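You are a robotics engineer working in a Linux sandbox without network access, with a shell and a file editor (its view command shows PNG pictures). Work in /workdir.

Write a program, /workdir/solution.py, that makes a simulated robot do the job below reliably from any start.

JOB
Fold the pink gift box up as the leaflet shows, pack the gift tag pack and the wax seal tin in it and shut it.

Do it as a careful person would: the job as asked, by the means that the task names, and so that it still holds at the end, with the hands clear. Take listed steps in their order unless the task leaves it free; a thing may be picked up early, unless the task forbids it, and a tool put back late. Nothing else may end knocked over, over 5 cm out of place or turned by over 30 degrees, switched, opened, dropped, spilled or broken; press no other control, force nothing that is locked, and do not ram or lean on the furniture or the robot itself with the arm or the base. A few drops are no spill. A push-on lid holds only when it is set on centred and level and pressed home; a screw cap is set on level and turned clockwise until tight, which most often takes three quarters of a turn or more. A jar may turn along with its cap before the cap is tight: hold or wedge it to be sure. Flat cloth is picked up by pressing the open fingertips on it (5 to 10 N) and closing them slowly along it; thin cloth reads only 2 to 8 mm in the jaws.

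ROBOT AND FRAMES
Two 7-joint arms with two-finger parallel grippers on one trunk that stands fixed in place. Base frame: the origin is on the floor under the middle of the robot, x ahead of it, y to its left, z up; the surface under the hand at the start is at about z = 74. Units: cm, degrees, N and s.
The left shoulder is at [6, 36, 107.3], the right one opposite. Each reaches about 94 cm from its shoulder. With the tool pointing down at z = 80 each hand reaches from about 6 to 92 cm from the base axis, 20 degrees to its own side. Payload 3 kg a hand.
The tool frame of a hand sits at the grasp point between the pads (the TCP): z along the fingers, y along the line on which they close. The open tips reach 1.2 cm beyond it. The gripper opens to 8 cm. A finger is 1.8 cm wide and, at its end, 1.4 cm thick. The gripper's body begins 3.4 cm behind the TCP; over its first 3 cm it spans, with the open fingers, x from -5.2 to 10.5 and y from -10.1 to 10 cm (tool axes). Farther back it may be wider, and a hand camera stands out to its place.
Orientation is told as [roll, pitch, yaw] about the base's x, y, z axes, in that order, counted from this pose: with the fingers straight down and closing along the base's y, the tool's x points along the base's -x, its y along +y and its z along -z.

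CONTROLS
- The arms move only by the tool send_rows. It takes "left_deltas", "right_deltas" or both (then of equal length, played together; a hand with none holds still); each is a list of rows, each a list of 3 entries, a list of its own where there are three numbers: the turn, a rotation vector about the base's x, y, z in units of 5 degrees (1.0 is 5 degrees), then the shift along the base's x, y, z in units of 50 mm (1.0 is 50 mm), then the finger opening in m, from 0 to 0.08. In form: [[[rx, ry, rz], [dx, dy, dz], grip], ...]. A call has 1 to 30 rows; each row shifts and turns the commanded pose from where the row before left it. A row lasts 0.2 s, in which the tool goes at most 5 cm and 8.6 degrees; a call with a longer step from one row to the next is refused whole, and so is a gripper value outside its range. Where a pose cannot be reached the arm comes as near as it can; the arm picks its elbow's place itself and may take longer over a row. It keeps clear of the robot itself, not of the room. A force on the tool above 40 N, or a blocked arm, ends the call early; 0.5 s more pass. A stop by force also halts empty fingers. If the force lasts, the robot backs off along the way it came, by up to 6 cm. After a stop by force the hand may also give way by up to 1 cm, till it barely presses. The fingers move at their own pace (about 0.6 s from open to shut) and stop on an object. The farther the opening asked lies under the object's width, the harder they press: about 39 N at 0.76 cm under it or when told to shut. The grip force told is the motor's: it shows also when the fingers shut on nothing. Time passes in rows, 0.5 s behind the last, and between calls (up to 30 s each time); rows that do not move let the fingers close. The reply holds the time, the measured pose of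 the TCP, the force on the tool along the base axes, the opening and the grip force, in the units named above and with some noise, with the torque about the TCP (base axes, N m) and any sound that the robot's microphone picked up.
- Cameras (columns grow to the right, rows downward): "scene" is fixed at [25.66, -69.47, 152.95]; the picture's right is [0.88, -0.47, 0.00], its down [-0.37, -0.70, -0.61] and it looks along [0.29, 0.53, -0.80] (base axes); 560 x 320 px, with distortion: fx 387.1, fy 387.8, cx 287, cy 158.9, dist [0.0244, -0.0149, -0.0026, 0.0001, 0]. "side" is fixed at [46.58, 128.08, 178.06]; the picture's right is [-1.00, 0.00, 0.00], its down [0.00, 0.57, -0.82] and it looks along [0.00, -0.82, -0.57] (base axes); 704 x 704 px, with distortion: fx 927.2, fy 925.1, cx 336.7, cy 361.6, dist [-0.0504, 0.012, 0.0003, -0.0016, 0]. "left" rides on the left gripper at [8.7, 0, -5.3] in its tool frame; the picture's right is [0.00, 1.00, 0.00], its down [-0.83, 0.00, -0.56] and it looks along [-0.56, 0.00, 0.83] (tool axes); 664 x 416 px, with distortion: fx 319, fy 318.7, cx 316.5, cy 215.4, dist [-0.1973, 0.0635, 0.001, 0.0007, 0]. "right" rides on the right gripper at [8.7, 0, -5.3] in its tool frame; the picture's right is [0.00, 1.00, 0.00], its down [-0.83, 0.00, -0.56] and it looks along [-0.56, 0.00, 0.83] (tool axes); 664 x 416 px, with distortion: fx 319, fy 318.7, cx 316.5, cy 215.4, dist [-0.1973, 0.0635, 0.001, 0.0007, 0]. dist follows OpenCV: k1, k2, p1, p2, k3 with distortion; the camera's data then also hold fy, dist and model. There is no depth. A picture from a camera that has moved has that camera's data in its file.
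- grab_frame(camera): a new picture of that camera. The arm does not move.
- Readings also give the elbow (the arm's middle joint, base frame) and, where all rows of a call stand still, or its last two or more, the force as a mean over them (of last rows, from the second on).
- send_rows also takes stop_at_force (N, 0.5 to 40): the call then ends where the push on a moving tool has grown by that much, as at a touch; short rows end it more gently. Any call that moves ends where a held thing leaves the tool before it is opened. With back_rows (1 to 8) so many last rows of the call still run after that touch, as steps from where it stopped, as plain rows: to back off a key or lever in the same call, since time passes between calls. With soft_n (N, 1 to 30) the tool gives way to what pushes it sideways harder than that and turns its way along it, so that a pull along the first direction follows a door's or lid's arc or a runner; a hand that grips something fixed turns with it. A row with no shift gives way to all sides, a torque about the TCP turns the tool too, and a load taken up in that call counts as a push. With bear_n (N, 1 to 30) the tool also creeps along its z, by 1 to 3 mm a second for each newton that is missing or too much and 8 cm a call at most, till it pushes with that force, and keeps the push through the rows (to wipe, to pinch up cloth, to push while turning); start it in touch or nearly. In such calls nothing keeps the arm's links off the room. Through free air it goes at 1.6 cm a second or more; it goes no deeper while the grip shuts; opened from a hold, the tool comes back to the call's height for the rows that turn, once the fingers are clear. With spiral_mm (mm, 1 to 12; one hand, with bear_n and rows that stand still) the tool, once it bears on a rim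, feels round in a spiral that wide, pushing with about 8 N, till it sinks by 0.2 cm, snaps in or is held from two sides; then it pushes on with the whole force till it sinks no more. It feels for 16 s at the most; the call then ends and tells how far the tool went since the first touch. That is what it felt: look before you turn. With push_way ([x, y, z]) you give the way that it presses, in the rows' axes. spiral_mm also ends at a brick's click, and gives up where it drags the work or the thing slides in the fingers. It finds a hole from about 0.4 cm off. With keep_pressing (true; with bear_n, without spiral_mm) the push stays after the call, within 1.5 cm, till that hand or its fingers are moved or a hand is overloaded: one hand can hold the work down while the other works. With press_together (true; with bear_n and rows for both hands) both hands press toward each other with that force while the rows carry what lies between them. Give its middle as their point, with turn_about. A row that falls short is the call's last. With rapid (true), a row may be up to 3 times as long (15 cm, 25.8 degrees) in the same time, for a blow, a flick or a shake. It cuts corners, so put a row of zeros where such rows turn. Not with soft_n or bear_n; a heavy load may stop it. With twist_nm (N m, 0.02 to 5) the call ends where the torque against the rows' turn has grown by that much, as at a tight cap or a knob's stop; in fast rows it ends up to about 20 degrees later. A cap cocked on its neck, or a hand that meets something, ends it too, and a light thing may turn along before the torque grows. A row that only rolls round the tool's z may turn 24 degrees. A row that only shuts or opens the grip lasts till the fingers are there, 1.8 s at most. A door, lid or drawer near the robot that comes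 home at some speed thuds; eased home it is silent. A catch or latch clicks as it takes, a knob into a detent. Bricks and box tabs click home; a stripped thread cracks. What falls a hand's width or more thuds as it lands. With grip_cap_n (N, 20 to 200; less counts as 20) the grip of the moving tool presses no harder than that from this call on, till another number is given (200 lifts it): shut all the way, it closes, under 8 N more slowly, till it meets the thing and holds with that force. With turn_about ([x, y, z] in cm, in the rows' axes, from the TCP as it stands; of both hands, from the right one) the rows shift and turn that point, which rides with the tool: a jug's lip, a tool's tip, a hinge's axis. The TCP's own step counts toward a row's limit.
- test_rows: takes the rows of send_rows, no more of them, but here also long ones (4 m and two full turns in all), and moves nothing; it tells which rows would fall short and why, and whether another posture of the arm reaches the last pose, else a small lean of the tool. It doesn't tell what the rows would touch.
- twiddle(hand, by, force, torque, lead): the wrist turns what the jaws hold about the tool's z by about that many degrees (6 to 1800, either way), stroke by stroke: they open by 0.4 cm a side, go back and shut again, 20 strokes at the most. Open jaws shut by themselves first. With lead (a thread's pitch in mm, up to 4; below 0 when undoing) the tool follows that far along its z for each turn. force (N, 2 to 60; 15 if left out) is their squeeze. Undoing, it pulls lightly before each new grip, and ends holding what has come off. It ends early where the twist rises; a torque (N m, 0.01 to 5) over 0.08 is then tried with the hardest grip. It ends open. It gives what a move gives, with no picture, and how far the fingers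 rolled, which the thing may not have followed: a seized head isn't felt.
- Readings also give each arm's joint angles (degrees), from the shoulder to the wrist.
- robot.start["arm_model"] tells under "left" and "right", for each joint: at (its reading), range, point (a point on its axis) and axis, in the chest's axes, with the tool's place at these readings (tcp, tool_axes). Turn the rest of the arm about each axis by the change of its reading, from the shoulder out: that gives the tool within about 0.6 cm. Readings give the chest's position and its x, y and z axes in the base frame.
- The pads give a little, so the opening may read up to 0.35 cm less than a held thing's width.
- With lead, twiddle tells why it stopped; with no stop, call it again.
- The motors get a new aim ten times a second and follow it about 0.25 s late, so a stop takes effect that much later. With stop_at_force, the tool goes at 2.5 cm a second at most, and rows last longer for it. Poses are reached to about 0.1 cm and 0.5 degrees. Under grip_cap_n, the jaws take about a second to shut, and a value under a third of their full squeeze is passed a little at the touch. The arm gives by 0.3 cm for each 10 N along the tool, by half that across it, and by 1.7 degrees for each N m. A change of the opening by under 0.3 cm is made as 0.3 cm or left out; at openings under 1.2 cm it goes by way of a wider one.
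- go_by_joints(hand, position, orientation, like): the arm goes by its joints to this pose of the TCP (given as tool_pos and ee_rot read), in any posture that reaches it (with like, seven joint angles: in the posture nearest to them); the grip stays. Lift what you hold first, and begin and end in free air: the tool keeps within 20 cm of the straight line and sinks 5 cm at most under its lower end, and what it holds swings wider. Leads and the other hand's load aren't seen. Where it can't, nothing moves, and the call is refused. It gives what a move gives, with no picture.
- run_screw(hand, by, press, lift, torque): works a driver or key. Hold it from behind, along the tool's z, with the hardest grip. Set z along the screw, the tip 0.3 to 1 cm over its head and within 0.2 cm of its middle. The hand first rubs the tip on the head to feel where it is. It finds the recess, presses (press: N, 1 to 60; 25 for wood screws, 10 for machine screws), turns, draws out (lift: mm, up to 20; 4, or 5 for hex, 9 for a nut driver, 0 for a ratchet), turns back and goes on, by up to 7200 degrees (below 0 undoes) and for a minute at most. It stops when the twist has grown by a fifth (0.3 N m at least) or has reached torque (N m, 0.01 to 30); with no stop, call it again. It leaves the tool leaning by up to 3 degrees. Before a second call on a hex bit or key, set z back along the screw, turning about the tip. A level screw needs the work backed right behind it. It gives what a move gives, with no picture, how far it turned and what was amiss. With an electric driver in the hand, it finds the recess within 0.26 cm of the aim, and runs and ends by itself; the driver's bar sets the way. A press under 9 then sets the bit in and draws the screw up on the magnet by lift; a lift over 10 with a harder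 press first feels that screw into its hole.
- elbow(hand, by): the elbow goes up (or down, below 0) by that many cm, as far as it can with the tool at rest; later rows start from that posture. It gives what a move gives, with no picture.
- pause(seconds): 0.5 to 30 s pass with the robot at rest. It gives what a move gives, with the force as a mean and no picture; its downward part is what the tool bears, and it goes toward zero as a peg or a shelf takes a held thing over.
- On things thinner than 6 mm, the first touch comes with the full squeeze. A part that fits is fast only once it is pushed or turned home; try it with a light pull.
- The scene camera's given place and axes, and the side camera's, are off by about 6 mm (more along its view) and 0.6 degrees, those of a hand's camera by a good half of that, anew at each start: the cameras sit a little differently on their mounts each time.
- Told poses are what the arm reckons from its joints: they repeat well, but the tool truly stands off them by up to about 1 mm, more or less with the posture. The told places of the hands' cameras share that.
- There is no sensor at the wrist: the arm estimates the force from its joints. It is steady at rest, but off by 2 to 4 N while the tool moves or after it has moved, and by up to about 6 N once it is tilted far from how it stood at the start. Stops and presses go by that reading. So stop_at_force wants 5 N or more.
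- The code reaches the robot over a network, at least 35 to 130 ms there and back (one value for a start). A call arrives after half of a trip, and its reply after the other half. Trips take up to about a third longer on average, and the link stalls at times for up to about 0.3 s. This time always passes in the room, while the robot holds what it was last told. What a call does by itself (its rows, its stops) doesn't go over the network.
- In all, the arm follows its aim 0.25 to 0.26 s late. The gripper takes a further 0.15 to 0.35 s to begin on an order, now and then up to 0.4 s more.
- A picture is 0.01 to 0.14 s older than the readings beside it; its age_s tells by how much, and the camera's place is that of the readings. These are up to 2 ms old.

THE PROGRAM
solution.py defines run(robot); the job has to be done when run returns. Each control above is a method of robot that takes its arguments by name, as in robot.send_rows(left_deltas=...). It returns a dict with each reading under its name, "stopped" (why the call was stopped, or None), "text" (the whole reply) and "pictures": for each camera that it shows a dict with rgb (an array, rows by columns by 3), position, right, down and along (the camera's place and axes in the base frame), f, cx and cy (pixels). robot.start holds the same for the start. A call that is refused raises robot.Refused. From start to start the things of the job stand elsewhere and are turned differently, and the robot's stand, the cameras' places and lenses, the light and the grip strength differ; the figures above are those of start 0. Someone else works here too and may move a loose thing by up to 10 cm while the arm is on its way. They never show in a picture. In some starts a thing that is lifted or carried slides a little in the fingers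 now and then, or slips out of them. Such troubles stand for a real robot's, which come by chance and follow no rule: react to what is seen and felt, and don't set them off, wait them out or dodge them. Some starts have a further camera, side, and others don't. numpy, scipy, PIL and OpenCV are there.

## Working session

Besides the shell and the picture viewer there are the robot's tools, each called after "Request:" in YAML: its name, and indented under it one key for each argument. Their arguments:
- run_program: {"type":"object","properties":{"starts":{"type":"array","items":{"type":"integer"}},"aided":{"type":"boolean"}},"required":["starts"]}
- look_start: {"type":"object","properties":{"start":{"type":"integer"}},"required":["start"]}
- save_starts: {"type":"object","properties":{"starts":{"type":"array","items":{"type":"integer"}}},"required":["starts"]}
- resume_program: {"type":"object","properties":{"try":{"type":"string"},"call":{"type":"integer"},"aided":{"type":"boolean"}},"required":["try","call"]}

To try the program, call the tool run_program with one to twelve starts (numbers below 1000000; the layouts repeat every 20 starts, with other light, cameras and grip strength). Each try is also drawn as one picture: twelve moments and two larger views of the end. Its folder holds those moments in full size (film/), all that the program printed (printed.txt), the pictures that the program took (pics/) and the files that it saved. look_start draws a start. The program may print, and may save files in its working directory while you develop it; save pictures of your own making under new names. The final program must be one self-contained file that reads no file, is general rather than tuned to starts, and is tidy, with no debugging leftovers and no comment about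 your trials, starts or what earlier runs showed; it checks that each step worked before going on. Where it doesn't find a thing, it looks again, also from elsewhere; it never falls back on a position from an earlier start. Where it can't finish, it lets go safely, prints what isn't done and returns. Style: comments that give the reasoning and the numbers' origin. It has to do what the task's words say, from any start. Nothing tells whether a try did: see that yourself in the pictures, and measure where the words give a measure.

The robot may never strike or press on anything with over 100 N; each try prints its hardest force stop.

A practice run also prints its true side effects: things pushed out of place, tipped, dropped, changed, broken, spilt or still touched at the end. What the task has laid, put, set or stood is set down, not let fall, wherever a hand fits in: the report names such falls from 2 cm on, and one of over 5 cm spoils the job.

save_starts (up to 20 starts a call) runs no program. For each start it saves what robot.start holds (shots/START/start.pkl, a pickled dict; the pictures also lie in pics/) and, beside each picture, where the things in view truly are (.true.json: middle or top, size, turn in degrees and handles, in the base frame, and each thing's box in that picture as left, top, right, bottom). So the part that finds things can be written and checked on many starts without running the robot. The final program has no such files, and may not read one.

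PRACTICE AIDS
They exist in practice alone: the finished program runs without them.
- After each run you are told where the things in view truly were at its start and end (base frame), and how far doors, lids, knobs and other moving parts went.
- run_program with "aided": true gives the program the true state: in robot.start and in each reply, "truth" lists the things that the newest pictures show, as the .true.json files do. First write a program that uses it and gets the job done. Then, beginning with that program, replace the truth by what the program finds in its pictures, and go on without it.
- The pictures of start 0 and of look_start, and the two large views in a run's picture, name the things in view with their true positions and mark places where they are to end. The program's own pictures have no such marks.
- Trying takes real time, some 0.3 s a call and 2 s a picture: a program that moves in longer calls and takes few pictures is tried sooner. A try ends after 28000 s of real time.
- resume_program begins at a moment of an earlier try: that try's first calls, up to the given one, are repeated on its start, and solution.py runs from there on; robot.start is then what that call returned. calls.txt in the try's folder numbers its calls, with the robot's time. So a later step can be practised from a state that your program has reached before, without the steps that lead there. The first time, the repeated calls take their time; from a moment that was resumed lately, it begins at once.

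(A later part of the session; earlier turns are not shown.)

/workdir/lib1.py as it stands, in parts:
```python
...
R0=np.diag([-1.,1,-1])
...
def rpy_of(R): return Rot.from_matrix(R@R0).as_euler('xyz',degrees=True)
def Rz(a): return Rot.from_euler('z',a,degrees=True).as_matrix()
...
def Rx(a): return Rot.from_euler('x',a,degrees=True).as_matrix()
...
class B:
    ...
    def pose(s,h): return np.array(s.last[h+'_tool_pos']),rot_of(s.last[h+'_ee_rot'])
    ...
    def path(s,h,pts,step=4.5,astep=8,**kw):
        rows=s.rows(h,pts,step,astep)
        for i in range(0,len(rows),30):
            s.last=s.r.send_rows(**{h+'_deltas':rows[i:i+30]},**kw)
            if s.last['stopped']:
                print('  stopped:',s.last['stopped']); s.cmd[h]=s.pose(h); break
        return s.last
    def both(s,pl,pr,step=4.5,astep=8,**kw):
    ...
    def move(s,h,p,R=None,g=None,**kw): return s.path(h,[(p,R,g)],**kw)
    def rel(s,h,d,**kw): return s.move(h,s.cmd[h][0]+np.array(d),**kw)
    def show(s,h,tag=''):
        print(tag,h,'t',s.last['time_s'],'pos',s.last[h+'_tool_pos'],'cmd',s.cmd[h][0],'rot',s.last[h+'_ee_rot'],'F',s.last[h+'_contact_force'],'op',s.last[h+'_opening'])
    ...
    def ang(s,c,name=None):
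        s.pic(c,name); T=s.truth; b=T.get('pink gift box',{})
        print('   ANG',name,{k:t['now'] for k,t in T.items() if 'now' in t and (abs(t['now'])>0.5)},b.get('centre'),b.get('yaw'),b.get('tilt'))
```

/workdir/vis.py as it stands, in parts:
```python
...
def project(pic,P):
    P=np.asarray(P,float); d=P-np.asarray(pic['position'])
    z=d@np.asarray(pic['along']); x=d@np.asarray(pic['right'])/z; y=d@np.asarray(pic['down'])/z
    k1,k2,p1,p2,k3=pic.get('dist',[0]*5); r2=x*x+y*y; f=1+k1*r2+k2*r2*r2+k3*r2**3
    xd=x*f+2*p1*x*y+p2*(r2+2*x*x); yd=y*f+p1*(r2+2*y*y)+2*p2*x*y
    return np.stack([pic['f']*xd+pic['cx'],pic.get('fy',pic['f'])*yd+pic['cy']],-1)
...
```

View /workdir/tmp/p.png

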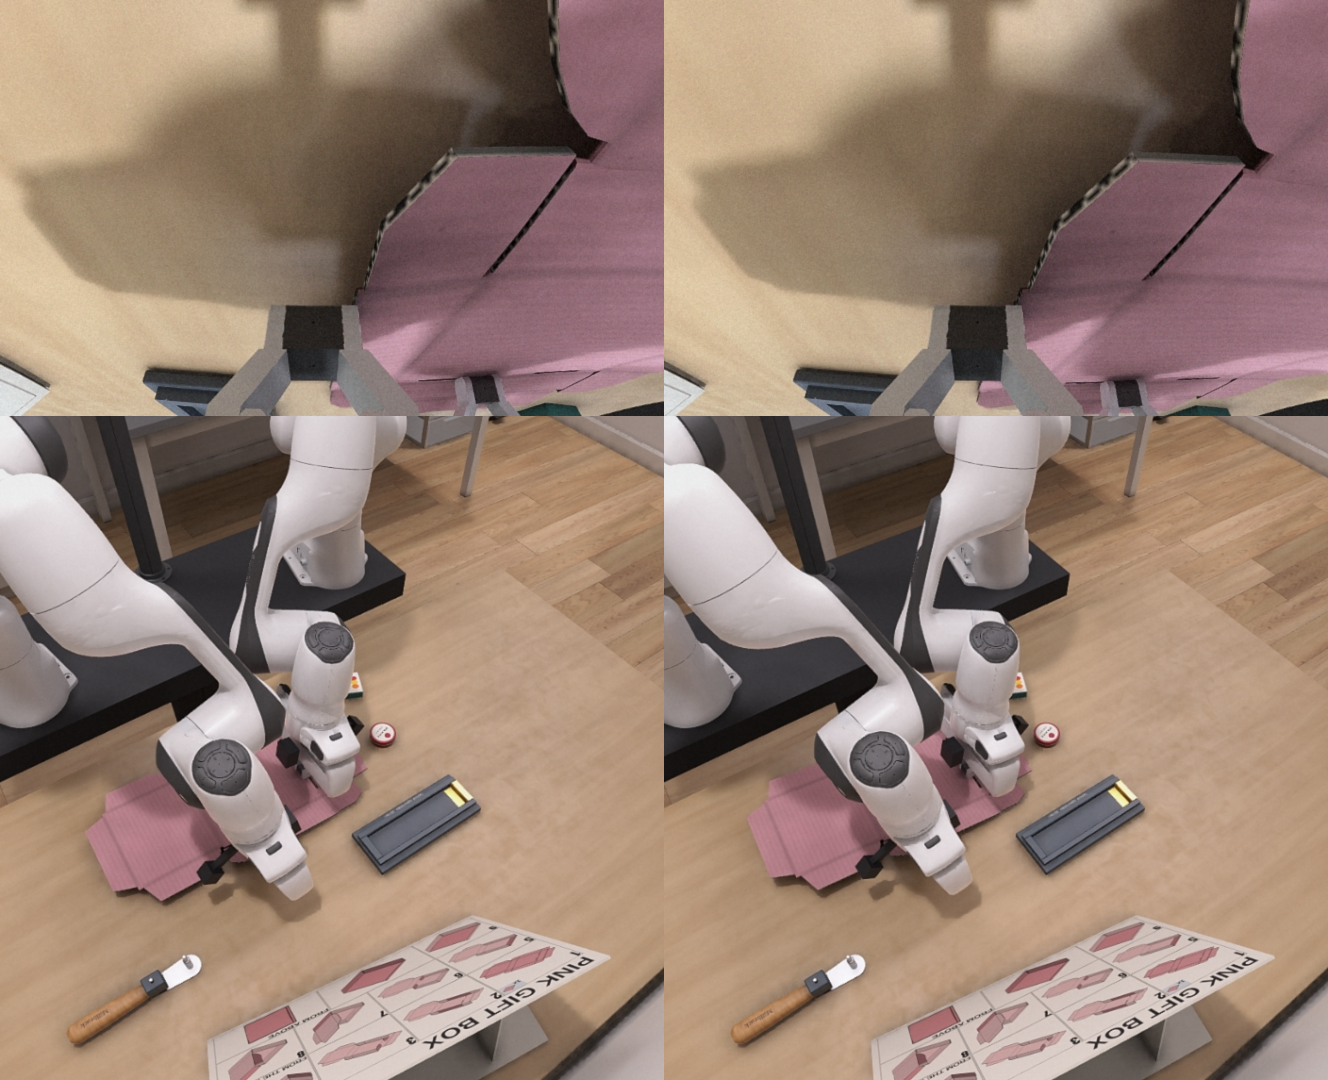

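```bash
cd /workdir; cat > kin.py <<'EOF'
import numpy as np
from scipy.spatial.transform import Rotation as Rot
DH=[(0,33.3,0),(0,0,-90),(0,31.6,90),(8.25,0,90),(-8.25,38.4,-90),(0,0,90),(8.8,0,90)]
def panda_q(h,r):
    s=1 if h=='right' else -1
    return np.radians([s*r[0],r[1],s*r[2],-r[3],s*r[4],180-r[5],s*(r[6]+45)])
def readings(h,q):
    s=1 if h=='right' else -1; q=np.degrees(q)
    return np.array([s*q[0],q[1],s*q[2],-q[3],s*q[4],180-q[5],s*q[6]-45])
def frames(h,q):
    T=np.eye(4); T[:3,3]=[6,-36 if h=='right' else 36,74]; out=[]
    for (a,d,al),t in zip(DH,q):
        ca,sa,c,s=np.cos(np.radians(al)),np.sin(np.radians(al)),np.cos(t),np.sin(t)
        T=T@np.array([[c,-s,0,a],[s*ca,c*ca,-sa,-d*sa],[s*sa,c*sa,ca,d*ca],[0,0,0,1]]); out.append(T)
    t=np.radians(-135 if h=='right' else 135); c,s=np.cos(t),np.sin(t)
    out.append(T@np.array([[c,-s,0,0],[s,c,0,0],[0,0,1,20.7],[0,0,0,1]]))
    return out
if __name__=='__main__':
    from lib1 import *
    for h,r in [('right',[5.66,2.62,4.74,128.6,-0.29,48.75,10.63]),('left',[9.01,1.06,4.91,124.85,-0.06,54.07,13.99]),('right',[31.2,-0.6,-9.2,138.0,80.2,49.7,-127.5]),('left',[32.4,35.9,7.3,123.2,13.0,15.3,-64.4])]:
        F=frames(h,panda_q(h,r)); print(F[-1][:3,3],rpy_of(F[-1][:3,:3]),F[3][:3,3])
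EOF
python3 kin.py
```

```text
[ 57.95 -26.49  98.7 ] [  0.04   0.01 -90.04] [ 15.54 -34.37 138.49]
[ 58.01  23.11 102.21] [-0.01  0.05 90.04] [ 14.58  33.92 138.74]
[ 50.78  -7.16 100.35] [55.75 -1.09 -1.71] [ 13.37 -33.08 138.98]
[50.02 -0.94 75.62] [-9.86 -0.13 -0.11] [ 26.68  21.63 128.1 ]
```

```bash
cd /workdir; sed -i "s/t=np.radians(-135 if h=='right' else 135)/t=np.radians(135 if h=='right' else -135)/" kin.py; python3 kin.py; cat > tmp/m.py <<'EOF'
import sys; sys.path.insert(0,'/workdir')
from vis import *; from kin import *
def line(a,b,r,n): return [(*p,r) for p in np.linspace(a,b,n)]
S={2:line((0,0,-10),(0,0,-6),6,2)+line((8.25,2,0),(8.25,6,0),5.6,2)+[(4,3,-3,6)],
   3:line((0,0,2),(0,0,6),5.6,2)+line((-8.25,6,0),(-8.25,9.5,0),6,2)+[(-4,3,3,6)],
   4:line((0,0,-23),(0,3,-18),5.5,2)+line((0,7,-14),(0,9.5,-5),3.6,4)+[(0,4,0,5.4),(0,8,0,5)],
   5:[(0,0,0,5.2),(4.4,0,0.5,5)]+line((8.8,-1,0),(8.8,4,0),4.6,3),
   6:[(0,0,6.5,4.5),(3.5,3.5,8,2.5),(5.5,5.5,8.5,2.2)]}
outs=[]
for s in (0,4,9,13):
  d=pickle.load(open(f'shots/{s}/start.pkl','rb'))
  pic=d['pictures']['side']; im=cv2.resize(np.ascontiguousarray(pic['rgb'][:,:,::-1]),None,fx=1,fy=1)
  for h in ('left','right'):
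    F=frames(h,panda_q(h,d[h+'_joint angles']))
    for k,L in S.items():
        for x,y,z,r in L:
            P=(F[k]@[x,y,z,1])[:3]; uv=project(pic,P); rr=pic['f']*r/((P-pic['position'])@pic['along'])
            cv2.circle(im,tuple(int(v) for v in uv),int(rr),[(255,0,0),(0,160,0),(0,0,255)][k%3],1)
  outs.append(cv2.resize(im,(704,704)))
cv2.imwrite('tmp/p.png',np.vstack([np.hstack(outs[:2]),np.hstack(outs[2:])]))
EOF
python3 tmp/m.py
```

```text
[ 57.95 -26.49  98.7 ] [ 0.01 -0.04 -0.04] [ 15.54 -34.37 138.49]
[ 58.01  23.11 102.21] [-0.05 -0.01  0.04] [ 14.58  33.92 138.74]
[ 50.78  -7.16 100.35] [ -1.93 -55.73  89.89] [ 13.37 -33.08 138.98]
[50.02 -0.94 75.62] [  0.14  -9.86 -90.13] [ 26.68  21.63 128.1 ]
```

View /workdir/tmp/p.png

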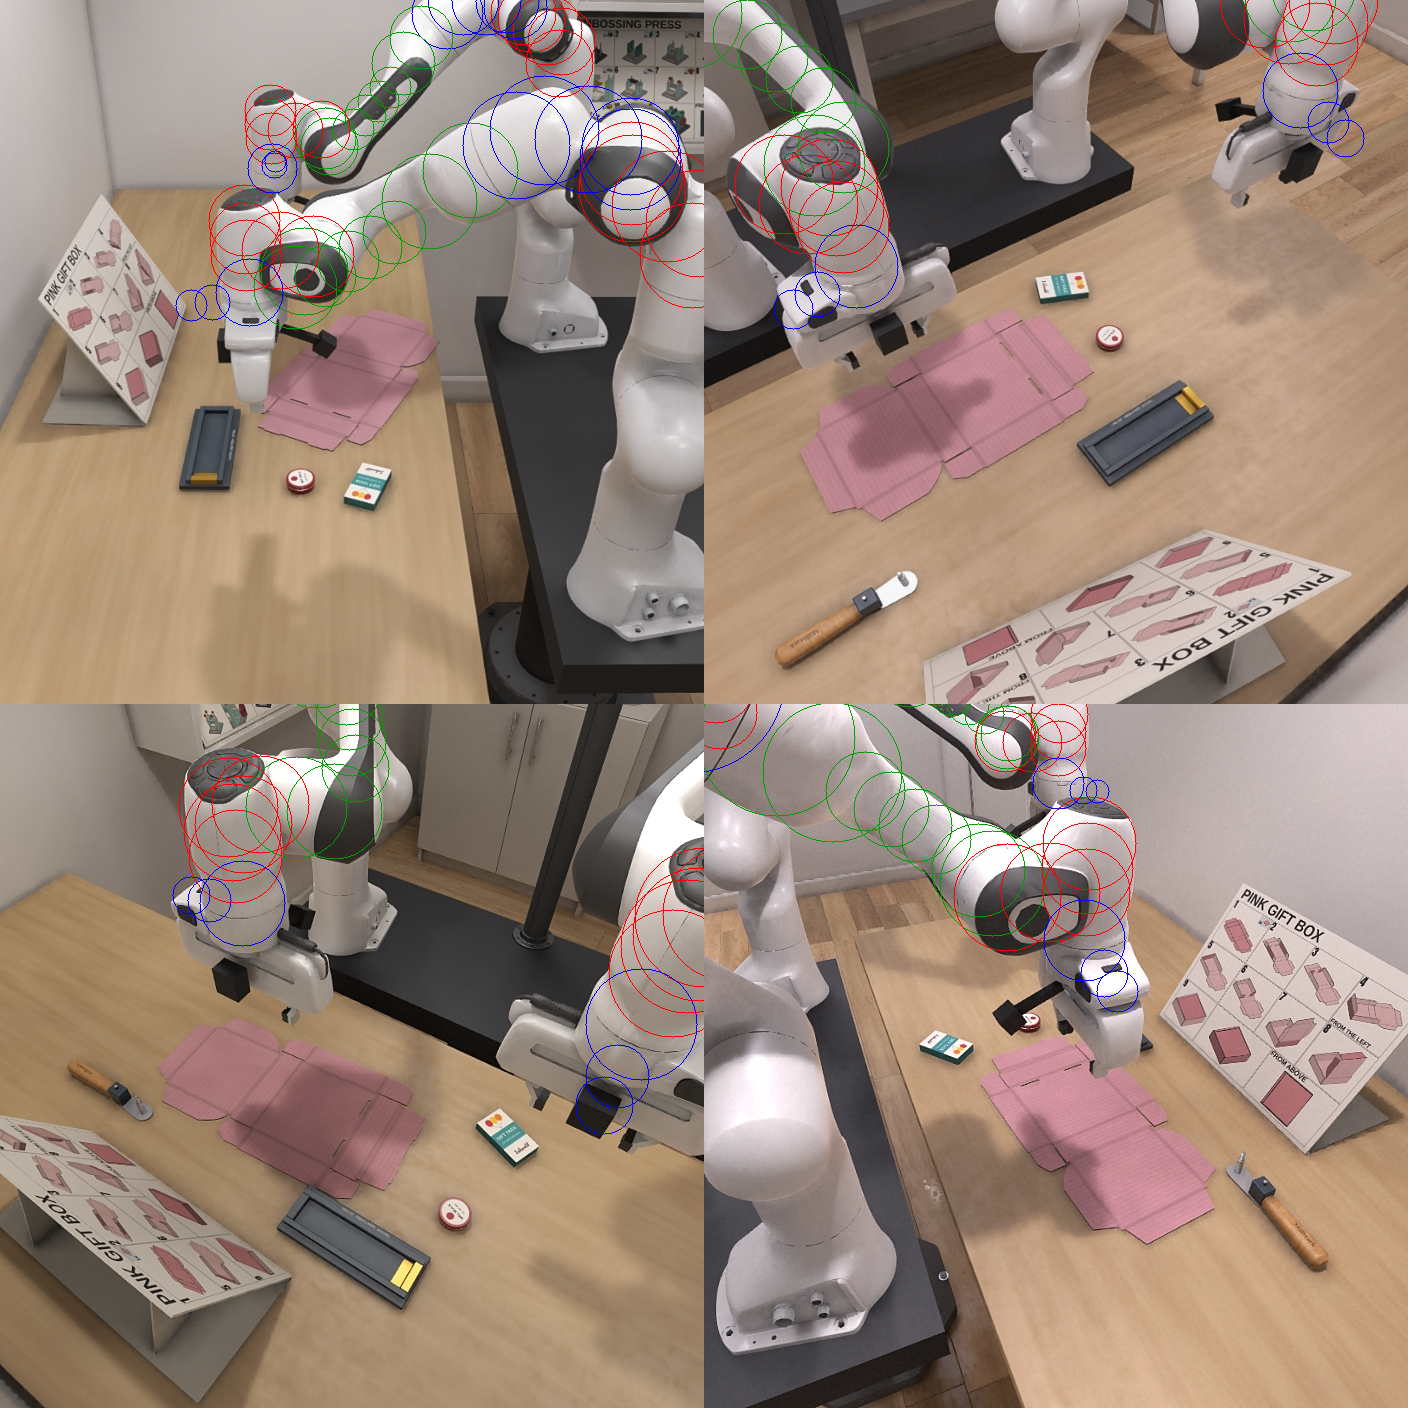

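```bash
cd /workdir; cat > kin.py <<'EOF'
import numpy as np
from scipy.spatial.transform import Rotation as Rot
DH=[(0,33.3,0),(0,0,-90),(0,31.6,90),(8.25,0,90),(-8.25,38.4,-90),(0,0,90),(8.8,0,90)]
MIR=np.diag([1.,-1,1])
QLO=np.array([-164,-99,-164,6,-164,-33,-209.]); QHI=np.array([164,99,164,174,164,179,119.])
def frames(r):
    q=np.radians([r[0],r[1],r[2],-r[3],r[4],180-r[5],r[6]+45])
    T=np.eye(4); T[:3,3]=[6,-36,74]; out=[]
    for (a,d,al),t in zip(DH,q):
        ca,sa,c,s=np.cos(np.radians(al)),np.sin(np.radians(al)),np.cos(t),np.sin(t)
        T=T@np.array([[c,-s,0,a],[s*ca,c*ca,-sa,-d*sa],[s*sa,c*sa,ca,d*ca],[0,0,0,1]]); out.append(T)
    c,s=np.cos(np.radians(135)),np.sin(np.radians(135))
    out.append(T@np.array([[c,-s,0,0],[s,c,0,0],[0,0,1,20.7],[0,0,0,1]]))
    return out
SG=np.array([1,1,1,-1,1,-1,1.])
def ik(h,p,R,r,it=40):
    p=np.array(p,float)
    if h=='left': p=MIR@p; R=MIR@R@MIR
    r=np.array(r,float)
    for _ in range(it):
        F=frames(r); T=F[-1]
        e=np.r_[p-T[:3,3],20*Rot.from_matrix(R@T[:3,:3].T).as_rotvec()]
        if np.linalg.norm(e)<.02: break
        J=np.array([np.r_[np.cross(f[:3,2],T[:3,3]-f[:3,3]),20*f[:3,2]]*s for f,s in zip(F,SG)]).T
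        e*=min(1,6/np.linalg.norm(e))
        r=np.clip(r+np.degrees(J.T@np.linalg.solve(J@J.T+.5*np.eye(6),e)),QLO,QHI)
    return r,np.linalg.norm(e)
def line(a,b,r,n): return [(*p,r) for p in np.linspace(a,b,n)]
SPH={2:line((0,0,-10),(0,0,-6),6,2)+line((8.25,2,0),(8.25,6,0),5.6,2)+[(4,3,-3,6)],
   3:line((0,0,2),(0,0,6),5.6,2)+line((-8.25,6,0),(-8.25,9.5,0),6,2)+[(-4,3,3,6)],
   4:line((0,0,-23),(0,3,-18),5.5,2)+line((0,7,-14),(0,9.5,-5),3.6,4)+[(0,4,0,5.4),(0,8,0,5)],
   5:[(0,0,0,5.2),(4.4,0,0.5,5)]+line((8.8,-1,0),(8.8,4,0),4.6,3),
   6:[(0,0,6.5,4.6),(3.5,3.5,8,2.5),(5.5,5.5,8.5,2.2)],
   7:line((0,-8,-5.7),(0,8,-5.7),2.5,7)+line((0,-8,-8),(0,8,-8),2.5,7)+[(-3.7,0,-5.5,2.3),(-3.7,0,-7.3,2.3),(8.9,0,-6.2,2.5),(4,0,-8.3,1),(6,0,-7.5,1)]}
def spheres(h,r,g=0):
    F=frames(r); out=[]; names=[]
    for k,L in SPH.items():
        if k==7: L=L+[(0,s*(g/2+.7),.4,1.2) for s in(-1,1)]+[(0,s*(g/2+1.6),-1.8,1.5) for s in(-1,1)]
        L=np.array(L); out.append(np.c_[L[:,:3]@F[k][:3,:3].T+F[k][:3,3],L[:,3]]); names+=[(k+1,i) for i in range(len(L))]
    S=np.vstack(out)
    if h=='left': S[:,1]*=-1
    return S,names
def gap(rl,rr,gl=0,gr=0):
    A,na=spheres('left',rl,gl); Bs,nb=spheres('right',rr,gr)
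    D=np.linalg.norm(A[:,None,:3]-Bs[None,:,:3],axis=2)-A[:,None,3]-Bs[None,:,3]
    i,j=np.unravel_index(D.argmin(),D.shape); return round(D[i,j],1),na[i],nb[j]
HOME=[10,0,5,130,0,48,12]
def check(pl,Rl,pr,Rr,gl=0,gr=0):
    rl,el=ik('left',pl,Rl,HOME,200); rr,er=ik('right',pr,Rr,HOME,200)
    return gap(rl,rr,gl,gr),rl.round(),rr.round(),round(el,2),round(er,2)
EOF
python3 -c "
from kin import *; from lib1 import *
RL=Rx(-10)@Rz(-90)@R0; RR=Rx(10)@Rz(90)@R0
print(check([50,-1,75.6],RL,[61,-14,75.3],RR))
for l in (8,12,15):
  RL=Rx(-l)@Rz(-90)@R0; RR=Rx(l)@Rz(90)@R0
  for x in (61,55): print(l,x,check([45,-4.8,75.6],RL,[x,-13,76],RR,5))
"
```

```text
((np.float64(5.9), (6, 2), (5, 7)), array([ 19.,  38.,  18., 123., -10.,  15., -48.]), array([  2.,  40.,  17., 118.,  -4.,  21., -71.]), np.float64(0.0), np.float64(0.0))
8 61 ((np.float64(1.6), (6, 2), (5, 7)), array([ 26.,  37.,  17., 125., -15.,  15., -36.]), array([  5.,  39.,  16., 117.,  -6.,  23., -67.]), np.float64(0.01), np.float64(0.0))
8 55 ((np.float64(0.8), (6, 2), (5, 7)), array([ 26.,  37.,  17., 125., -15.,  15., -36.]), array([  6.,  33.,  16., 129.,  -4.,  16., -66.]), np.float64(0.01), np.float64(0.0))
12 61 ((np.float64(3.4), (6, 2), (5, 7)), array([ 24.,  37.,  19., 127., -10.,  10., -42.]), array([  2.,  40.,  19., 118.,  -1.,  21., -73.]), np.float64(0.01), np.float64(0.0))
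12 55 ((np.float64(2.2), (6, 2), (5, 7)), array([ 24.,  37.,  19., 127., -10.,  10., -42.]), array([  3.,  34.,  19., 129.,   3.,  14., -74.]), np.float64(0.01), np.float64(0.0))
15 61 ((np.float64(4.8), (6, 2), (5, 7)), array([ 22.,  37.,  21., 128.,  -5.,   7., -47.]), array([ -1.,  40.,  21., 118.,   3.,  20., -78.]), np.float64(0.0), np.float64(0.0))
15 55 ((np.float64(3.0), (8, 14), (8, 6)), array([ 22.,  37.,  21., 128.,  -5.,   7., -47.]), array([ -0.,  35.,  22., 130.,   8.,  13., -80.]), np.float64(0.0), np.float64(0.0))
```

```bash
cd /workdir; sed -i 's/r=np.clip(r+np.degrees(J.T@np.linalg.solve(J@J.T+.5\*np.eye(6),e)),QLO,QHI)/W=np.array([1,1,.1,1,1,1,1]); r=np.clip(r+np.degrees(W*(J.T@np.linalg.solve((J*W)@J.T+.5*np.eye(6),e))),QLO,QHI)/' kin.py; cat lib1.py > solution.py; cat >> solution.py <<'EOF'
def run(robot):
    b=B(robot)
    RL=Rx(-12)@Rz(-90)@R0; RR=Rx(12)@Rz(90)@R0
    Y=-13
    b.both([([47.8,20,95],RL,4)],[([61,-20,95],RR,0)])
    b.both([([45,-5.3,76.2],RL,4)],[([63,Y,78],RR,0)])
    b.path('left',[([45,-5.3,76.2],)]*3,bear_n=22,keep_pressing=True,push_way=[0,0,-1]); b.show('left','press')
    b.move('right',[62.2,Y,75.45])
    z=b.cmd['right'][0][2]
    b.rel('right',[-1.5,0,0],stop_at_force=5,step=.1); b.show('right','edge');b.show('left')
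    x=b.cmd['right'][0][0]; print('x',x)
    def mf():
        r=robot.pause(seconds=.5); print('      meanF',r['right_mean force'],r['left_mean force'])
    mf()
    for i,a in enumerate([5,10,15,20,30,45,60]):
        a=np.radians(a)
        b.move('right',[x-4.35*(1-np.cos(a))-.12,Y,z+min(4.35*np.sin(a),2.5)],step=.2); b.show('right'); mf()
        b.ang('right',f'r{i}')
    for k,xx in enumerate([57.5,56,55,54]):
        b.move('right',[xx,Y,z+2.5],step=.3); b.show('right'); mf(); b.ang('right',f'p{k}')
        b.move('right',[60.5,Y,z+2.5],step=1); b.show('right'); mf(); b.ang('right',f'q{k}')
    b.show('left')
    robot.pause(seconds=20); b.ang('right','rel2')
EOF
```

```text
(no output)
```

Request:
run_program:
  starts: [4]
  aided: true

```text
start 4: the program ran to its end; ended at 80 s after 53 calls; force stops 0; side effects: gift box is still touched; picture: runs/006_start4/film.png
truly, at the start (base frame, cm): pink gift box middle [47.8, -7.8, 74.1], turned -180.0 degrees; gift tag pack middle [37.2, 15.1, 74.8], turned -24.0 degrees; pink gift box inside top [47.8, -8.0, 74.3], turned -180.0 degrees; wax seal tin middle [51.5, 15.2, 74.8], turned -75.0 degrees; pink gift box back wall middle [47.8, -17.6, 74.1], turned to -0.0 degrees (shut 90.0, open 0.0); pink gift box lid middle [47.9, -26.9, 74.1], turned to 0.0 degrees (shut 90.0, open 0.0); pink gift box left back ear middle [58.1, -17.5, 74.1], turned to 0.0 degrees (shut 90.0, open 0.0); pink gift box left lid wing middle [57.2, -27.1, 74.1], turned to 0.0 degrees (shut 90.0, open 0.0); pink gift box right back ear middle [37.5, -17.6, 74.1], turned to 0.0 degrees (shut 90.0, open 0.0); pink gift box right lid wing middle [38.6, -27.3, 74.1], turned to 0.0 degrees (shut 90.0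, open 0.0); pink gift box lid flap middle [48.0, -35.8, 74.1], turned to 0.0 degrees (shut 90.0, open 0.0); pink gift box left side middle [58.1, -7.7, 74.1], turned to 0.0 degrees (shut 90.0, open 0.0); pink gift box right side middle [37.4, -7.9, 74.1], turned to 0.0 degrees (shut 90.0, open 0.0); pink gift box front wall middle [47.7, 2.0, 74.1], turned to -0.0 degrees (shut 90.0, open 0.0); pink gift box left front ear middle [58.0, 2.3, 74.1], turned to -0.0 degrees (shut 90.0, open 0.0); pink gift box wall top middle [47.7, 4.5, 74.1], turned to -0.0 degrees (shut 90.0, open 0.0)
truly, at the end (base frame, cm): pink gift box middle [47.9, -7.9, 74.1], turned -180.0 degrees; gift tag pack middle [37.2, 15.1, 74.8], turned -24.0 degrees; pink gift box inside top [47.9, -8.1, 74.3], turned -180.0 degrees; wax seal tin middle [51.5, 15.2, 74.8], turned -75.0 degrees; pink gift box left back ear middle [58.2, -17.6, 74.2], turned to 0.0 degrees (shut 90.0, open 0.0); pink gift box left side middle [58.2, -7.9, 74.1], turned to 0.0 degrees (shut 90.0, open 0.0); pink gift box front wall middle [47.9, 1.9, 74.2], turned to 0.0 degrees (shut 90.0, open 0.0); pink gift box right side middle [37.6, -8.0, 74.1], turned to 0.1 degrees (shut 90.0, open 0.0); pink gift box wall top middle [47.8, 4.4, 74.2], turned to -0.0 degrees (shut 90.0, open 0.0); pink gift box right front ear middle [37.6, 2.1, 74.2], turned to 0.0 degrees (shut 90.0, open 0.0); pink gift box inner wall middle [47.8, 6.9, 74.2], turned to -0.0 degrees (shut 90.0, open 0.0); pink gift box back wall middle [47.9, -17.7, 74.1], turned to 0.0 degrees (shut 90.0, open 0.0); pink gift box right back ear middle [37.6, -17.7, 74.2], turned to 0.0 degrees (shut 90.0, open 0.0); pink gift box left lid wing middle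 [57.3, -27.3, 74.2], turned to -0.0 degrees (shut 90.0, open 0.0); pink gift box left front ear middle [58.1, 2.2, 74.2], turned to 0.0 degrees (shut 90.0, open 0.0); pink gift box lid middle [48.0, -27.0, 74.2], turned to -0.0 degrees (shut 90.0, open 0.0)
truly, parts that move: pink gift box back wall turns from 90 (shut) to 0 (open) degrees: -0 at the start, -0 to -0 on the way, 0 at the end; pink gift box lid turns from 90 (shut) to 0 (open) degrees: 0 at the start, 0 to 0 on the way, -0 at the end; pink gift box left back ear turns from 90 (shut) to 0 (open) degrees: 0 at the start, 0 to 0 on the way, 0 at the end; pink gift box left lid wing turns from 90 (shut) to 0 (open) degrees: 0 at the start, 0 to 0 on the way, -0 at the end; pink gift box right back ear turns from 90 (shut) to 0 (open) degrees: 0 at the start, 0 to 0 on the way, 0 at the end; pink gift box right lid wing turns from 90 (shut) to 0 (open) degrees: 0 at the start, 0 to 0 on the way, 0 at the end; pink gift box lid flap turns from 90 (shut) to 0 (open) degrees: 0 at the start, 0 to 0 on the way, 0 at the end; pink gift box left side turns from 90 (shut) to 0 (open) degrees: 0 at the start, 0 to 11.9 on the way, 0 at the end
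0.0 0
 right t 21.3 pos [60.87, -13.02, 77.66] cmd [ 60.85 -13.    77.62] rot [-0.1, -12.0, 90.0] F [-1.6, -0.5, -0.8] op 0.0
      meanF [-1.51, -0.41, -0.78] [-4.83, 2.68, 20.82]
   ANG r4 {} [47.8, -7.9, 74.1] -180.0 0
 right t 24.0 pos [60.15, -12.98, 77.93] cmd [ 60.16 -13.    77.95] rot [-0.1, -12.0, 90.0] F [0.5, 1.2, -1.1] op 0.0
      meanF [0.68, 1.25, -1.02] [-4.65, 2.61, 20.76]
   ANG r5 {} [47.8, -7.9, 74.1] -180.0 0
 right t 26.9 pos [59.25, -12.99, 77.91] cmd [ 59.26 -13.    77.95] rot [-0.1, -12.0, 90.0] F [0.9, -0.3, -1.7] op 0.0
      meanF [0.93, -0.41, -1.65] [-5.58, 3.28, 23.03]
   ANG r6 {} [47.8, -7.9, 74.1] -180.0 0
 right t 29.9 pos [57.54, -13.05, 77.92] cmd [ 57.5  -13.    77.95] rot [-0.1, -12.0, 90.0] F [1.4, -0.3, -0.2] op 0.0
      meanF [1.37, -0.31, -0.15] [-5.33, 3.11, 22.94]
   ANG p0 {} [47.8, -7.9, 74.1] -180.0 0
 right t 32.3 pos [60.55, -13.06, 77.95] cmd [ 60.5  -13.    77.95] rot [0.0, -12.0, 90.0] F [-3.3, -0.1, -1.8] op 0.0
      meanF [-3.15, -0.05, -1.8] [-5.19, 3.0, 22.83]
   ANG q0 {} [47.8, -7.9, 74.1] -180.0 0
 right t 37.2 pos [56.05, -12.99, 77.95] cmd [ 56.   -13.    77.95] rot [-0.1, -12.0, 90.0] F [0.9, 1.2, -0.5] op 0.0
      meanF [0.78, 1.33, -0.45] [-4.88, 2.78, 22.73]
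   ANG p1 {} [47.9, -7.9, 74.1] -180.0 0
 right t 40.0 pos [60.51, -12.96, 77.95] cmd [ 60.5  -13.    77.95] rot [0.0, -12.0, 90.0] F [0.0, -0.8, -0.7] op 0.0
      meanF [-0.03, -1.05, -0.42] [-4.84, 2.74, 22.68]
   ANG q1 {} [47.9, -7.9, 74.1] -180.0 0
 right t 45.7 pos [55.01, -13.0, 77.99] cmd [ 55.   -13.    77.95] rot [-0.1, -12.1, 90.0] F [-0.1, -3.0, -0.8] op 0.0
      meanF [-0.41, -2.5, -0.81] [-4.39, 0.82, 23.47]
   ANG p2 {} [47.9, -7.9, 74.1] -180.0 0
 right t 48.7 pos [60.55, -13.0, 77.95] cmd [ 60.5  -13.    77.95] rot [0.0, -12.0, 90.0] F [-1.6, 0.1, 0.0] op 0.0
      meanF [-1.69, 0.07, 0.02] [-3.55, 1.67, 22.14]
   ANG q2 {} [47.9, -7.9, 74.1] -180.0 0
 right t 55.0 pos [53.97, -13.01, 77.91] cmd [ 54.   -13.    77.95] rot [-0.1, -12.0, 90.0] F [2.3, 0.6, 0.5] op 0.0
      meanF [2.28, 0.64, 0.53] [-3.35, 1.44, 22.08]
   ANG p3 {} [47.9, -7.9, 74.1] -180.0 0
 right t 58.2 pos [60.51, -13.01, 77.92] cmd [ 60.5  -13.    77.95] rot [0.0, -12.0, 90.0] F [-1.5, -1.2, 0.4] op 0.0
      meanF [-1.37, -1.3, 0.5] [-3.26, 1.44, 22.07]
   ANG q3 {} [47.9, -7.9, 74.1] -180.0 0
 left t 58.2 pos [45.11, -5.43, 75.65] cmd [45.  -5.3 76.2] rot [0.2, -12.3, -90.1] F [-3.4, 1.7, 22.4] op 4.0
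   ANG rel2 {} [47.9, -7.9, 74.1] -180.0 0
```

```bash
cd /workdir; cat $(ls -d runs/*|tail -1)/printed.txt
```

```text
press left t 6.5 pos [44.98, -5.32, 75.66] cmd [45.  -5.3 76.2] rot [0.1, -12.1, -90.1] F [-6.5, 5.9, 21.8] op 4.0
  stopped: stopped in row 9 (right hand): the force on the tool changed by as much as was asked; the commanded pose now lies on the row's line, as far along as the tool got
edge right t 9.8 pos [61.55, -13.01, 75.5] cmd [ 61.55 -13.01  75.5 ] rot [-0.1, -12.0, 90.0] F [3.1, -3.1, -1.4] op 0.0
 left t 9.8 pos [45.0, -5.33, 75.66] cmd [45.  -5.3 76.2] rot [0.1, -12.1, -90.1] F [-6.6, 6.2, 22.6] op 4.0
x 61.55
      meanF [2.69, -3.37, -1.48] [-6.24, 5.65, 21.95]
 right t 11.9 pos [61.51, -13.0, 75.81] cmd [ 61.41 -13.    75.83] rot [-0.3, -12.0, 90.1] F [5.1, -3.5, -2.2] op 0.0
      meanF [4.91, -4.22, -2.7] [-6.18, 5.5, 21.96]
   ANG r0 {'left side': 4.3} [47.8, -7.8, 74.1] -180.0 0
 right t 14.2 pos [61.44, -13.03, 76.14] cmd [ 61.36 -13.    76.21] rot [-0.3, -12.0, 90.0] F [4.9, -2.1, -3.5] op 0.0
      meanF [4.73, -2.42, -3.03] [-6.07, 5.16, 21.86]
   ANG r1 {'left side': 8.8} [47.8, -7.9, 74.1] -180.0 0
 right t 16.4 pos [61.41, -13.05, 76.47] cmd [ 61.28 -13.    76.58] rot [-0.3, -12.0, 90.0] F [3.8, -3.2, -3.9] op 0.0
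      meanF [4.2, -3.49, -4.09] [-5.95, 5.0, 21.8]
   ANG r2 {'left side': 11.9} [47.8, -7.9, 74.1] -180.0 0
 right t 18.6 pos [61.21, -13.03, 76.93] cmd [ 61.17 -13.    76.94] rot [-0.1, -12.0, 90.0] F [-1.0, -1.4, -0.2] op 0.0
      meanF [-0.9, -1.73, 0.04] [-5.39, 4.48, 21.4]
   ANG r3 {} [47.8, -7.9, 74.1] -180.0 0
 right t 21.3 pos [60.87, -13.02, 77.66] cmd [ 60.85 -13.    77.62] rot [-0.1, -12.0, 90.0] F [-1.6, -0.5, -0.8] op 0.0
      meanF [-1.51, -0.41, -0.78] [-4.83, 2.68, 20.82]
   ANG r4 {} [47.8, -7.9, 74.1] -180.0 0
 right t 24.0 pos [60.15, -12.98, 77.93] cmd [ 60.16 -13.    77.95] rot [-0.1, -12.0, 90.0] F [0.5, 1.2, -1.1] op 0.0
      meanF [0.68, 1.25, -1.02] [-4.65, 2.61, 20.76]
   ANG r5 {} [47.8, -7.9, 74.1] -180.0 0
 right t 26.9 pos [59.25, -12.99, 77.91] cmd [ 59.26 -13.    77.95] rot [-0.1, -12.0, 90.0] F [0.9, -0.3, -1.7] op 0.0
      meanF [0.93, -0.41, -1.65] [-5.58, 3.28, 23.03]
   ANG r6 {} [47.8, -7.9, 74.1] -180.0 0
 right t 29.9 pos [57.54, -13.05, 77.92] cmd [ 57.5  -13.    77.95] rot [-0.1, -12.0, 90.0] F [1.4, -0.3, -0.2] op 0.0
      meanF [1.37, -0.31, -0.15] [-5.33, 3.11, 22.94]
   ANG p0 {} [47.8, -7.9, 74.1] -180.0 0
 right t 32.3 pos [60.55, -13.06, 77.95] cmd [ 60.5  -13.    77.95] rot [0.0, -12.0, 90.0] F [-3.3, -0.1, -1.8] op 0.0
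      meanF [-3.15, -0.05, -1.8] [-5.19, 3.0, 22.83]
   ANG q0 {} [47.8, -7.9, 74.1] -180.0 0
 right t 37.2 pos [56.05, -12.99, 77.95] cmd [ 56.   -13.    77.95] rot [-0.1, -12.0, 90.0] F [0.9, 1.2, -0.5] op 0.0
      meanF [0.78, 1.33, -0.45] [-4.88, 2.78, 22.73]
   ANG p1 {} [47.9, -7.9, 74.1] -180.0 0
 right t 40.0 pos [60.51, -12.96, 77.95] cmd [ 60.5  -13.    77.95] rot [0.0, -12.0, 90.0] F [0.0, -0.8, -0.7] op 0.0
      meanF [-0.03, -1.05, -0.42] [-4.84, 2.74, 22.68]
   ANG q1 {} [47.9, -7.9, 74.1] -180.0 0
 right t 45.7 pos [55.01, -13.0, 77.99] cmd [ 55.   -13.    77.95] rot [-0.1, -12.1, 90.0] F [-0.1, -3.0, -0.8] op 0.0
      meanF [-0.41, -2.5, -0.81] [-4.39, 0.82, 23.47]
   ANG p2 {} [47.9, -7.9, 74.1] -180.0 0
 right t 48.7 pos [60.55, -13.0, 77.95] cmd [ 60.5  -13.    77.95] rot [0.0, -12.0, 90.0] F [-1.6, 0.1, 0.0] op 0.0
      meanF [-1.69, 0.07, 0.02] [-3.55, 1.67, 22.14]
   ANG q2 {} [47.9, -7.9, 74.1] -180.0 0
 right t 55.0 pos [53.97, -13.01, 77.91] cmd [ 54.   -13.    77.95] rot [-0.1, -12.0, 90.0] F [2.3, 0.6, 0.5] op 0.0
      meanF [2.28, 0.64, 0.53] [-3.35, 1.44, 22.08]
   ANG p3 {} [47.9, -7.9, 74.1] -180.0 0
 right t 58.2 pos [60.51, -13.01, 77.92] cmd [ 60.5  -13.    77.95] rot [0.0, -12.0, 90.0] F [-1.5, -1.2, 0.4] op 0.0
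      meanF [-1.37, -1.3, 0.5] [-3.26, 1.44, 22.07]
   ANG q3 {} [47.9, -7.9, 74.1] -180.0 0
 left t 58.2 pos [45.11, -5.43, 75.65] cmd [45.  -5.3 76.2] rot [0.2, -12.3, -90.1] F [-3.4, 1.7, 22.4] op 4.0
   ANG rel2 {} [47.9, -7.9, 74.1] -180.0 0
```

```bash
cd /workdir; cat lib1.py > solution.py; cat >> solution.py <<'EOF'
def run(robot):
    b=B(robot)
    RL=Rx(-12)@Rz(-90)@R0; RR=Rx(12)@Rz(90)@R0
    Y=-13
    b.both([([47.8,20,95],RL,4)],[([61,-20,95],RR,0)])
    b.both([([45,-5.3,76.2],RL,4)],[([63,Y,78],RR,0)])
    b.path('left',[([45,-5.3,76.2],)]*3,bear_n=22,keep_pressing=True,push_way=[0,0,-1])
    b.move('right',[62.2,Y,75.38])
    z=b.cmd['right'][0][2]
    b.rel('right',[-1.5,0,0],stop_at_force=5,step=.1)
    x=b.cmd['right'][0][0]; print('x',x)
    def mf(n):
        r=robot.pause(seconds=.5); b.pic('right',n); print(n,r['right_tool_pos'],'meanF',r['right_mean force'],'ang',b.truth['left side']['now'],b.truth['pink gift box']['centre'])
    def P(a):
        a=np.radians(a); return ([x-4.35*(1-np.cos(a))-.28,Y,z+min(4.35*np.sin(a)*.85,2.5)],)
    b.path('right',[P(a) for a in (0,5,10,15,20)]); mf('a20')
    b.path('right',[P(a) for a in (25,30)]); mf('a30')
    b.path('right',[P(a) for a in (35,40,45)]); mf('a45')
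    b.path('right',[P(a) for a in (50,55,60)]); mf('a60')
    for k,xx in enumerate([57.5,56,55,54]):
        b.move('right',[xx,Y,z+2.0],step=.3); mf(f'p{k}')
        b.move('right',[61.5,Y,z+2.0],step=1); mf(f'q{k}')
    robot.pause(seconds=20); mf('rel2')
EOF
```

```text
(no output)
```

Request:
run_program:
  starts: [4]
  aided: true

```text
start 4: the program ran to its end; ended at 70 s after 44 calls; force stops 1, the hardest at 40 N; side effects: gift box is still touched; picture: runs/007_start4/film.png
truly, at the start (base frame, cm): pink gift box middle [47.8, -7.8, 74.1], turned -180.0 degrees; gift tag pack middle [37.2, 15.1, 74.8], turned -24.0 degrees; pink gift box inside top [47.8, -8.0, 74.3], turned -180.0 degrees; wax seal tin middle [51.5, 15.2, 74.8], turned -75.0 degrees; pink gift box back wall middle [47.8, -17.6, 74.1], turned to -0.0 degrees (shut 90.0, open 0.0); pink gift box lid middle [47.9, -26.9, 74.1], turned to 0.0 degrees (shut 90.0, open 0.0); pink gift box left back ear middle [58.1, -17.5, 74.1], turned to 0.0 degrees (shut 90.0, open 0.0); pink gift box left lid wing middle [57.2, -27.1, 74.1], turned to 0.0 degrees (shut 90.0, open 0.0); pink gift box right back ear middle [37.5, -17.6, 74.1], turned to 0.0 degrees (shut 90.0, open 0.0); pink gift box right lid wing middle [38.6, -27.3, 74.1], turned to 0.0 degrees (shut 90.0, open 0.0); pink gift box lid flap middle [48.0, -35.8, 74.1], turned to 0.0 degrees (shut 90.0, open 0.0); pink gift box left side middle [58.1, -7.7, 74.1], turned to 0.0 degrees (shut 90.0, open 0.0); pink gift box right side middle [37.4, -7.9, 74.1], turned to 0.0 degrees (shut 90.0, open 0.0); pink gift box front wall middle [47.7, 2.0, 74.1], turned to -0.0 degrees (shut 90.0, open 0.0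); pink gift box left front ear middle [58.0, 2.3, 74.1], turned to -0.0 degrees (shut 90.0, open 0.0); pink gift box wall top middle [47.7, 4.5, 74.1], turned to -0.0 degrees (shut 90.0, open 0.0)
truly, at the end (base frame, cm): pink gift box middle [47.9, -7.9, 74.1], turned -180.0 degrees; gift tag pack middle [37.2, 15.1, 74.8], turned -24.0 degrees; pink gift box inside top [47.9, -8.0, 74.3], turned -180.0 degrees; wax seal tin middle [51.5, 15.2, 74.8], turned -75.0 degrees; pink gift box left back ear middle [58.2, -17.6, 74.8], turned to 0.0 degrees (shut 90.0, open 0.0); pink gift box left side middle [58.2, -7.8, 74.8], turned to 17.8 degrees (shut 90.0, open 0.0); pink gift box front wall middle [47.9, 2.0, 74.2], turned to 0.0 degrees (shut 90.0, open 0.0); pink gift box right side middle [37.6, -7.9, 74.2], turned to 0.1 degrees (shut 90.0, open 0.0); pink gift box wall top middle [47.9, 4.5, 74.2], turned to -0.0 degrees (shut 90.0, open 0.0); pink gift box right front ear middle [37.6, 2.1, 74.2], turned to 0.0 degrees (shut 90.0, open 0.0); pink gift box inner wall middle [47.9, 6.9, 74.2], turned to -0.0 degrees (shut 90.0, open 0.0); pink gift box back wall middle [48.0, -17.7, 74.1], turned to 0.0 degrees (shut 90.0, open 0.0); pink gift box right back ear middle [37.7, -17.7, 74.2], turned to 0.1 degrees (shut 90.0, open 0.0); pink gift box left front ear middle [58.1, 2.2, 74.8], turned to -0.0 degrees (shut 90.0, open 0.0); pink gift box left lid wing middle [57.4, -27.2, 74.1], turned to 0.0 degrees (shut 90.0, open 0.0); pink gift box lid middle [48.0, -27.0, 74.1], turned to -0.0 degrees (shut 90.0, open 0.0)
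truly, parts that move: pink gift box back wall turns from 90 (shut) to 0 (open) degrees: -0 at the start, -0 to 0.1 on the way, 0 at the end; pink gift box lid turns from 90 (shut) to 0 (open) degrees: 0 at the start, 0 to 0 on the way, -0 at the end; pink gift box left back ear turns from 90 (shut) to 0 (open) degrees: 0 at the start, 0 to 0 on the way, 0 at the end; pink gift box left lid wing turns from 90 (shut) to 0 (open) degrees: 0 at the start, 0 to 0 on the way, 0 at the end; pink gift box right back ear turns from 90 (shut) to 0 (open) degrees: 0 at the start, 0 to 0.1 on the way, 0.1 at the end; pink gift box right lid wing turns from 90 (shut) to 0 (open) degrees: 0 at the start, 0 to 0 on the way, 0 at the end; pink gift box lid flap turns from 90 (shut) to 0 (open) degrees: 0 at the start, 0 to 0 on the way, 0 at the end; pink gift box left side turns from 90 (shut) to 0 (open) degrees: 0 at the start, 0 to 38.4 on the way, 17.8 at the end
  stopped: stopped in row 9 (right hand): the force on the tool changed by as much as was asked; the commanded pose now lies on the row's line, as far along as the tool got
x 61.57
a20 [61.28, -13.14, 76.54] meanF [8.55, -4.19, -4.52] ang 15.0 [47.8, -7.9, 74.1]
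a30 [61.0, -13.17, 77.23] meanF [11.08, -4.37, -2.69] ang 24.9 [47.8, -7.9, 74.1]
a45 [60.42, -13.2, 78.05] meanF [11.26, -4.22, 2.01] ang 38.4 [47.8, -7.9, 74.1]
a60 [59.11, -12.97, 77.81] meanF [0.59, -1.09, 0.37] ang 17.9 [47.8, -7.9, 74.1]
p0 [57.51, -13.0, 77.33] meanF [1.61, -1.06, 0.31] ang 17.9 [47.8, -7.9, 74.1]
q0 [61.52, -13.01, 77.32] meanF [-2.85, -0.12, -0.19] ang 17.9 [47.8, -7.9, 74.1]
p1 [56.02, -12.98, 77.35] meanF [1.23, -0.19, 1.07] ang 17.8 [47.8, -7.9, 74.1]
q1 [61.51, -13.02, 77.37] meanF [-0.65, 0.55, 0.57] ang 17.8 [47.8, -7.9, 74.1]
p2 [54.93, -13.0, 77.32] meanF [1.14, -1.17, -0.05] ang 17.8 [47.8, -7.9, 74.1]
  stopped: stopped in row 2 (left hand): the force on the tool passed its limit at 40 N (the readings are from after the stop); the commanded pose is now the measured one
q2 [55.5, -12.98, 77.37] meanF [-0.67, 0.06, 0.9] ang 17.8 [47.9, -7.9, 74.1]
  stopped: stopped in row 3 (left hand): the arm was blocked (arm near the other arm); the commanded pose is now the measured one
p3 [55.22, -13.03, 77.35] meanF [0.21, 0.28, 0.04] ang 17.8 [47.9, -7.9, 74.1]
q3 [61.51, -13.07, 77.41] meanF [0.76, -0.46, -0.52] ang 17.8 [47.9, -7.9, 74.1]
rel2 [61.51, -13.07, 77.41] meanF [0.75, -0.44, -0.44] ang 17.8 [47.9, -7.9, 74.1]
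```

```bash
cd /workdir; cat > lib2.py <<'EOF'
def unit(v): v=np.array(v,float); return v/np.linalg.norm(v)
class Log:
    def __init__(s,robot): s._r=robot; s.start=robot.start; s.Refused=robot.Refused; s.n=0; s.f=open('joints.txt','w')
    def __getattr__(s,k):
        f=getattr(s._r,k)
        def g(**kw):
            r=f(**kw); s.n+=1
            if 'left_joint angles' in r and 'right_joint angles' in r:
                jl,jr=r['left_joint angles'],r['right_joint angles']
                s.f.write(f"{s.n} {k} {jl} {jr} {gap(jl,jr,r['left_opening'],r['right_opening'])}\n"); s.f.flush()
            return r
        return g
class X(B):
    def __init__(s,robot,c=(47.8,-7.8),yaw=0.4):
        super().__init__(Log(robot)); s.setbox(c,yaw)
    def setbox(s,c,yaw): s.c=np.array([c[0],c[1],74.]); s.Rb=Rz(yaw)
    def W(s,p): return s.c+s.Rb@np.array(p,float)
    def tip(s,p,R,local=(0,0,1.25),g=None):
        Rw=s.Rb@R; return (s.W(p)-Rw@np.array(local),Rw,g)
    def hold(s,h,p,R,g,n=22):
        q=s.tip(np.array(p)+[0,0,.8],R,g=g); s.path(h,[q])
        s.path(h,[q]*2,bear_n=n,keep_pressing=True,push_way=[0,0,-1]); s.cmd[h]=s.pose(h)
    def st(s,n,cam='side',h=None):
        s.pic(cam,n); T=s.truth; b=T.get('pink gift box',{})
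        print(f'[{s.r.n}]',n,(s.last[h+'_contact_force'] if h else ''),{k.replace('left ','L').replace('right ','R'):t['now'] for k,t in T.items() if 'now' in t and (abs(t['now'])>1)},b.get('centre'),b.get('yaw'),b.get('tilt'))
EOF
sed -i 's/return round(D\[i,j\],1),/return round(float(D[i,j]),1),/; /^if __name__/,$d' kin.py
cat > mk.sh <<'EOF'
cat lib1.py kin.py lib2.py $1 > solution.py
EOF
cat > e.py <<'EOF'
def side(b,h,sg,v,R,L=4.35,u0=8.15,over=112):
    # contact point: middle of the lower edge of the face that looks at the box
    loc=np.array([0,0,1.25]); 
    def T(u,w): return b.tip([sg*(u+1.35),v,w+.17],R)
    b.path(h,[T(u0+L+.6,6),T(u0+L+.6,0)])
    b.rel(h,b.Rb@[-sg*1.5,0,0],stop_at_force=5,step=.1)
    e=sg*((b.cmd[h][0]+b.cmd[h][1]@loc-b.c)@b.Rb)[0]-1.35; print('edge',e); d=e-u0-L
    def A(a,k,dz): a=np.radians(a); return T(u0+d+L*np.cos(a)+.15*np.sin(a)-k,max(0,L*np.sin(a)-dz))
    b.path(h,[A(a,.25,0) for a in (0,5,10,15,20,25,30,35,40)])
    b.st('lift',h,h)
    b.path(h,[T(u0+L+.6,2.5),T(u0+L+.6,.4)]); b.st('rel',h,h)
    b.path(h,[A(a,.1,.8) for a in range(20,91,7)]); b.st('up',h,h)
    w=3.0
    for o in (90,over):
        b.path(h,[T(u0+d+.15/np.cos(np.radians(o-90))-(w-.15)*np.tan(np.radians(o-90)),w)],step=.4); b.st(f'o{o}',h,h)
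        b.path(h,[T(u0+2.2,w)]); b.st(f'r{o}',h,h)
        if o==90:
            b.path(h,[T(u0+d+.15,w)],step=.4); b.r.pause(seconds=30); b.path(h,[T(u0+2.2,w)]); b.st(f'r{o}b',h,h)
    b.path(h,[T(u0+2.2,8)])
def run(robot):
    b=X(robot)
    RL=Rx(-14)@Rz(-90)@R0; RR=Rx(14)@Rz(90)@R0
    b.both([([47.8,20,95],RL,4)],[([61,-20,95],RR,0)])
    b.both([b.tip([-3,3.5,4],RL)],[b.tip([15,-6,7],RR)])
    b.hold('left',[-3,3.5,.3],RL,4)
    side(b,'right',1,-6,RR)
EOF
sh mk.sh e.py
```

```text
(no output)
```

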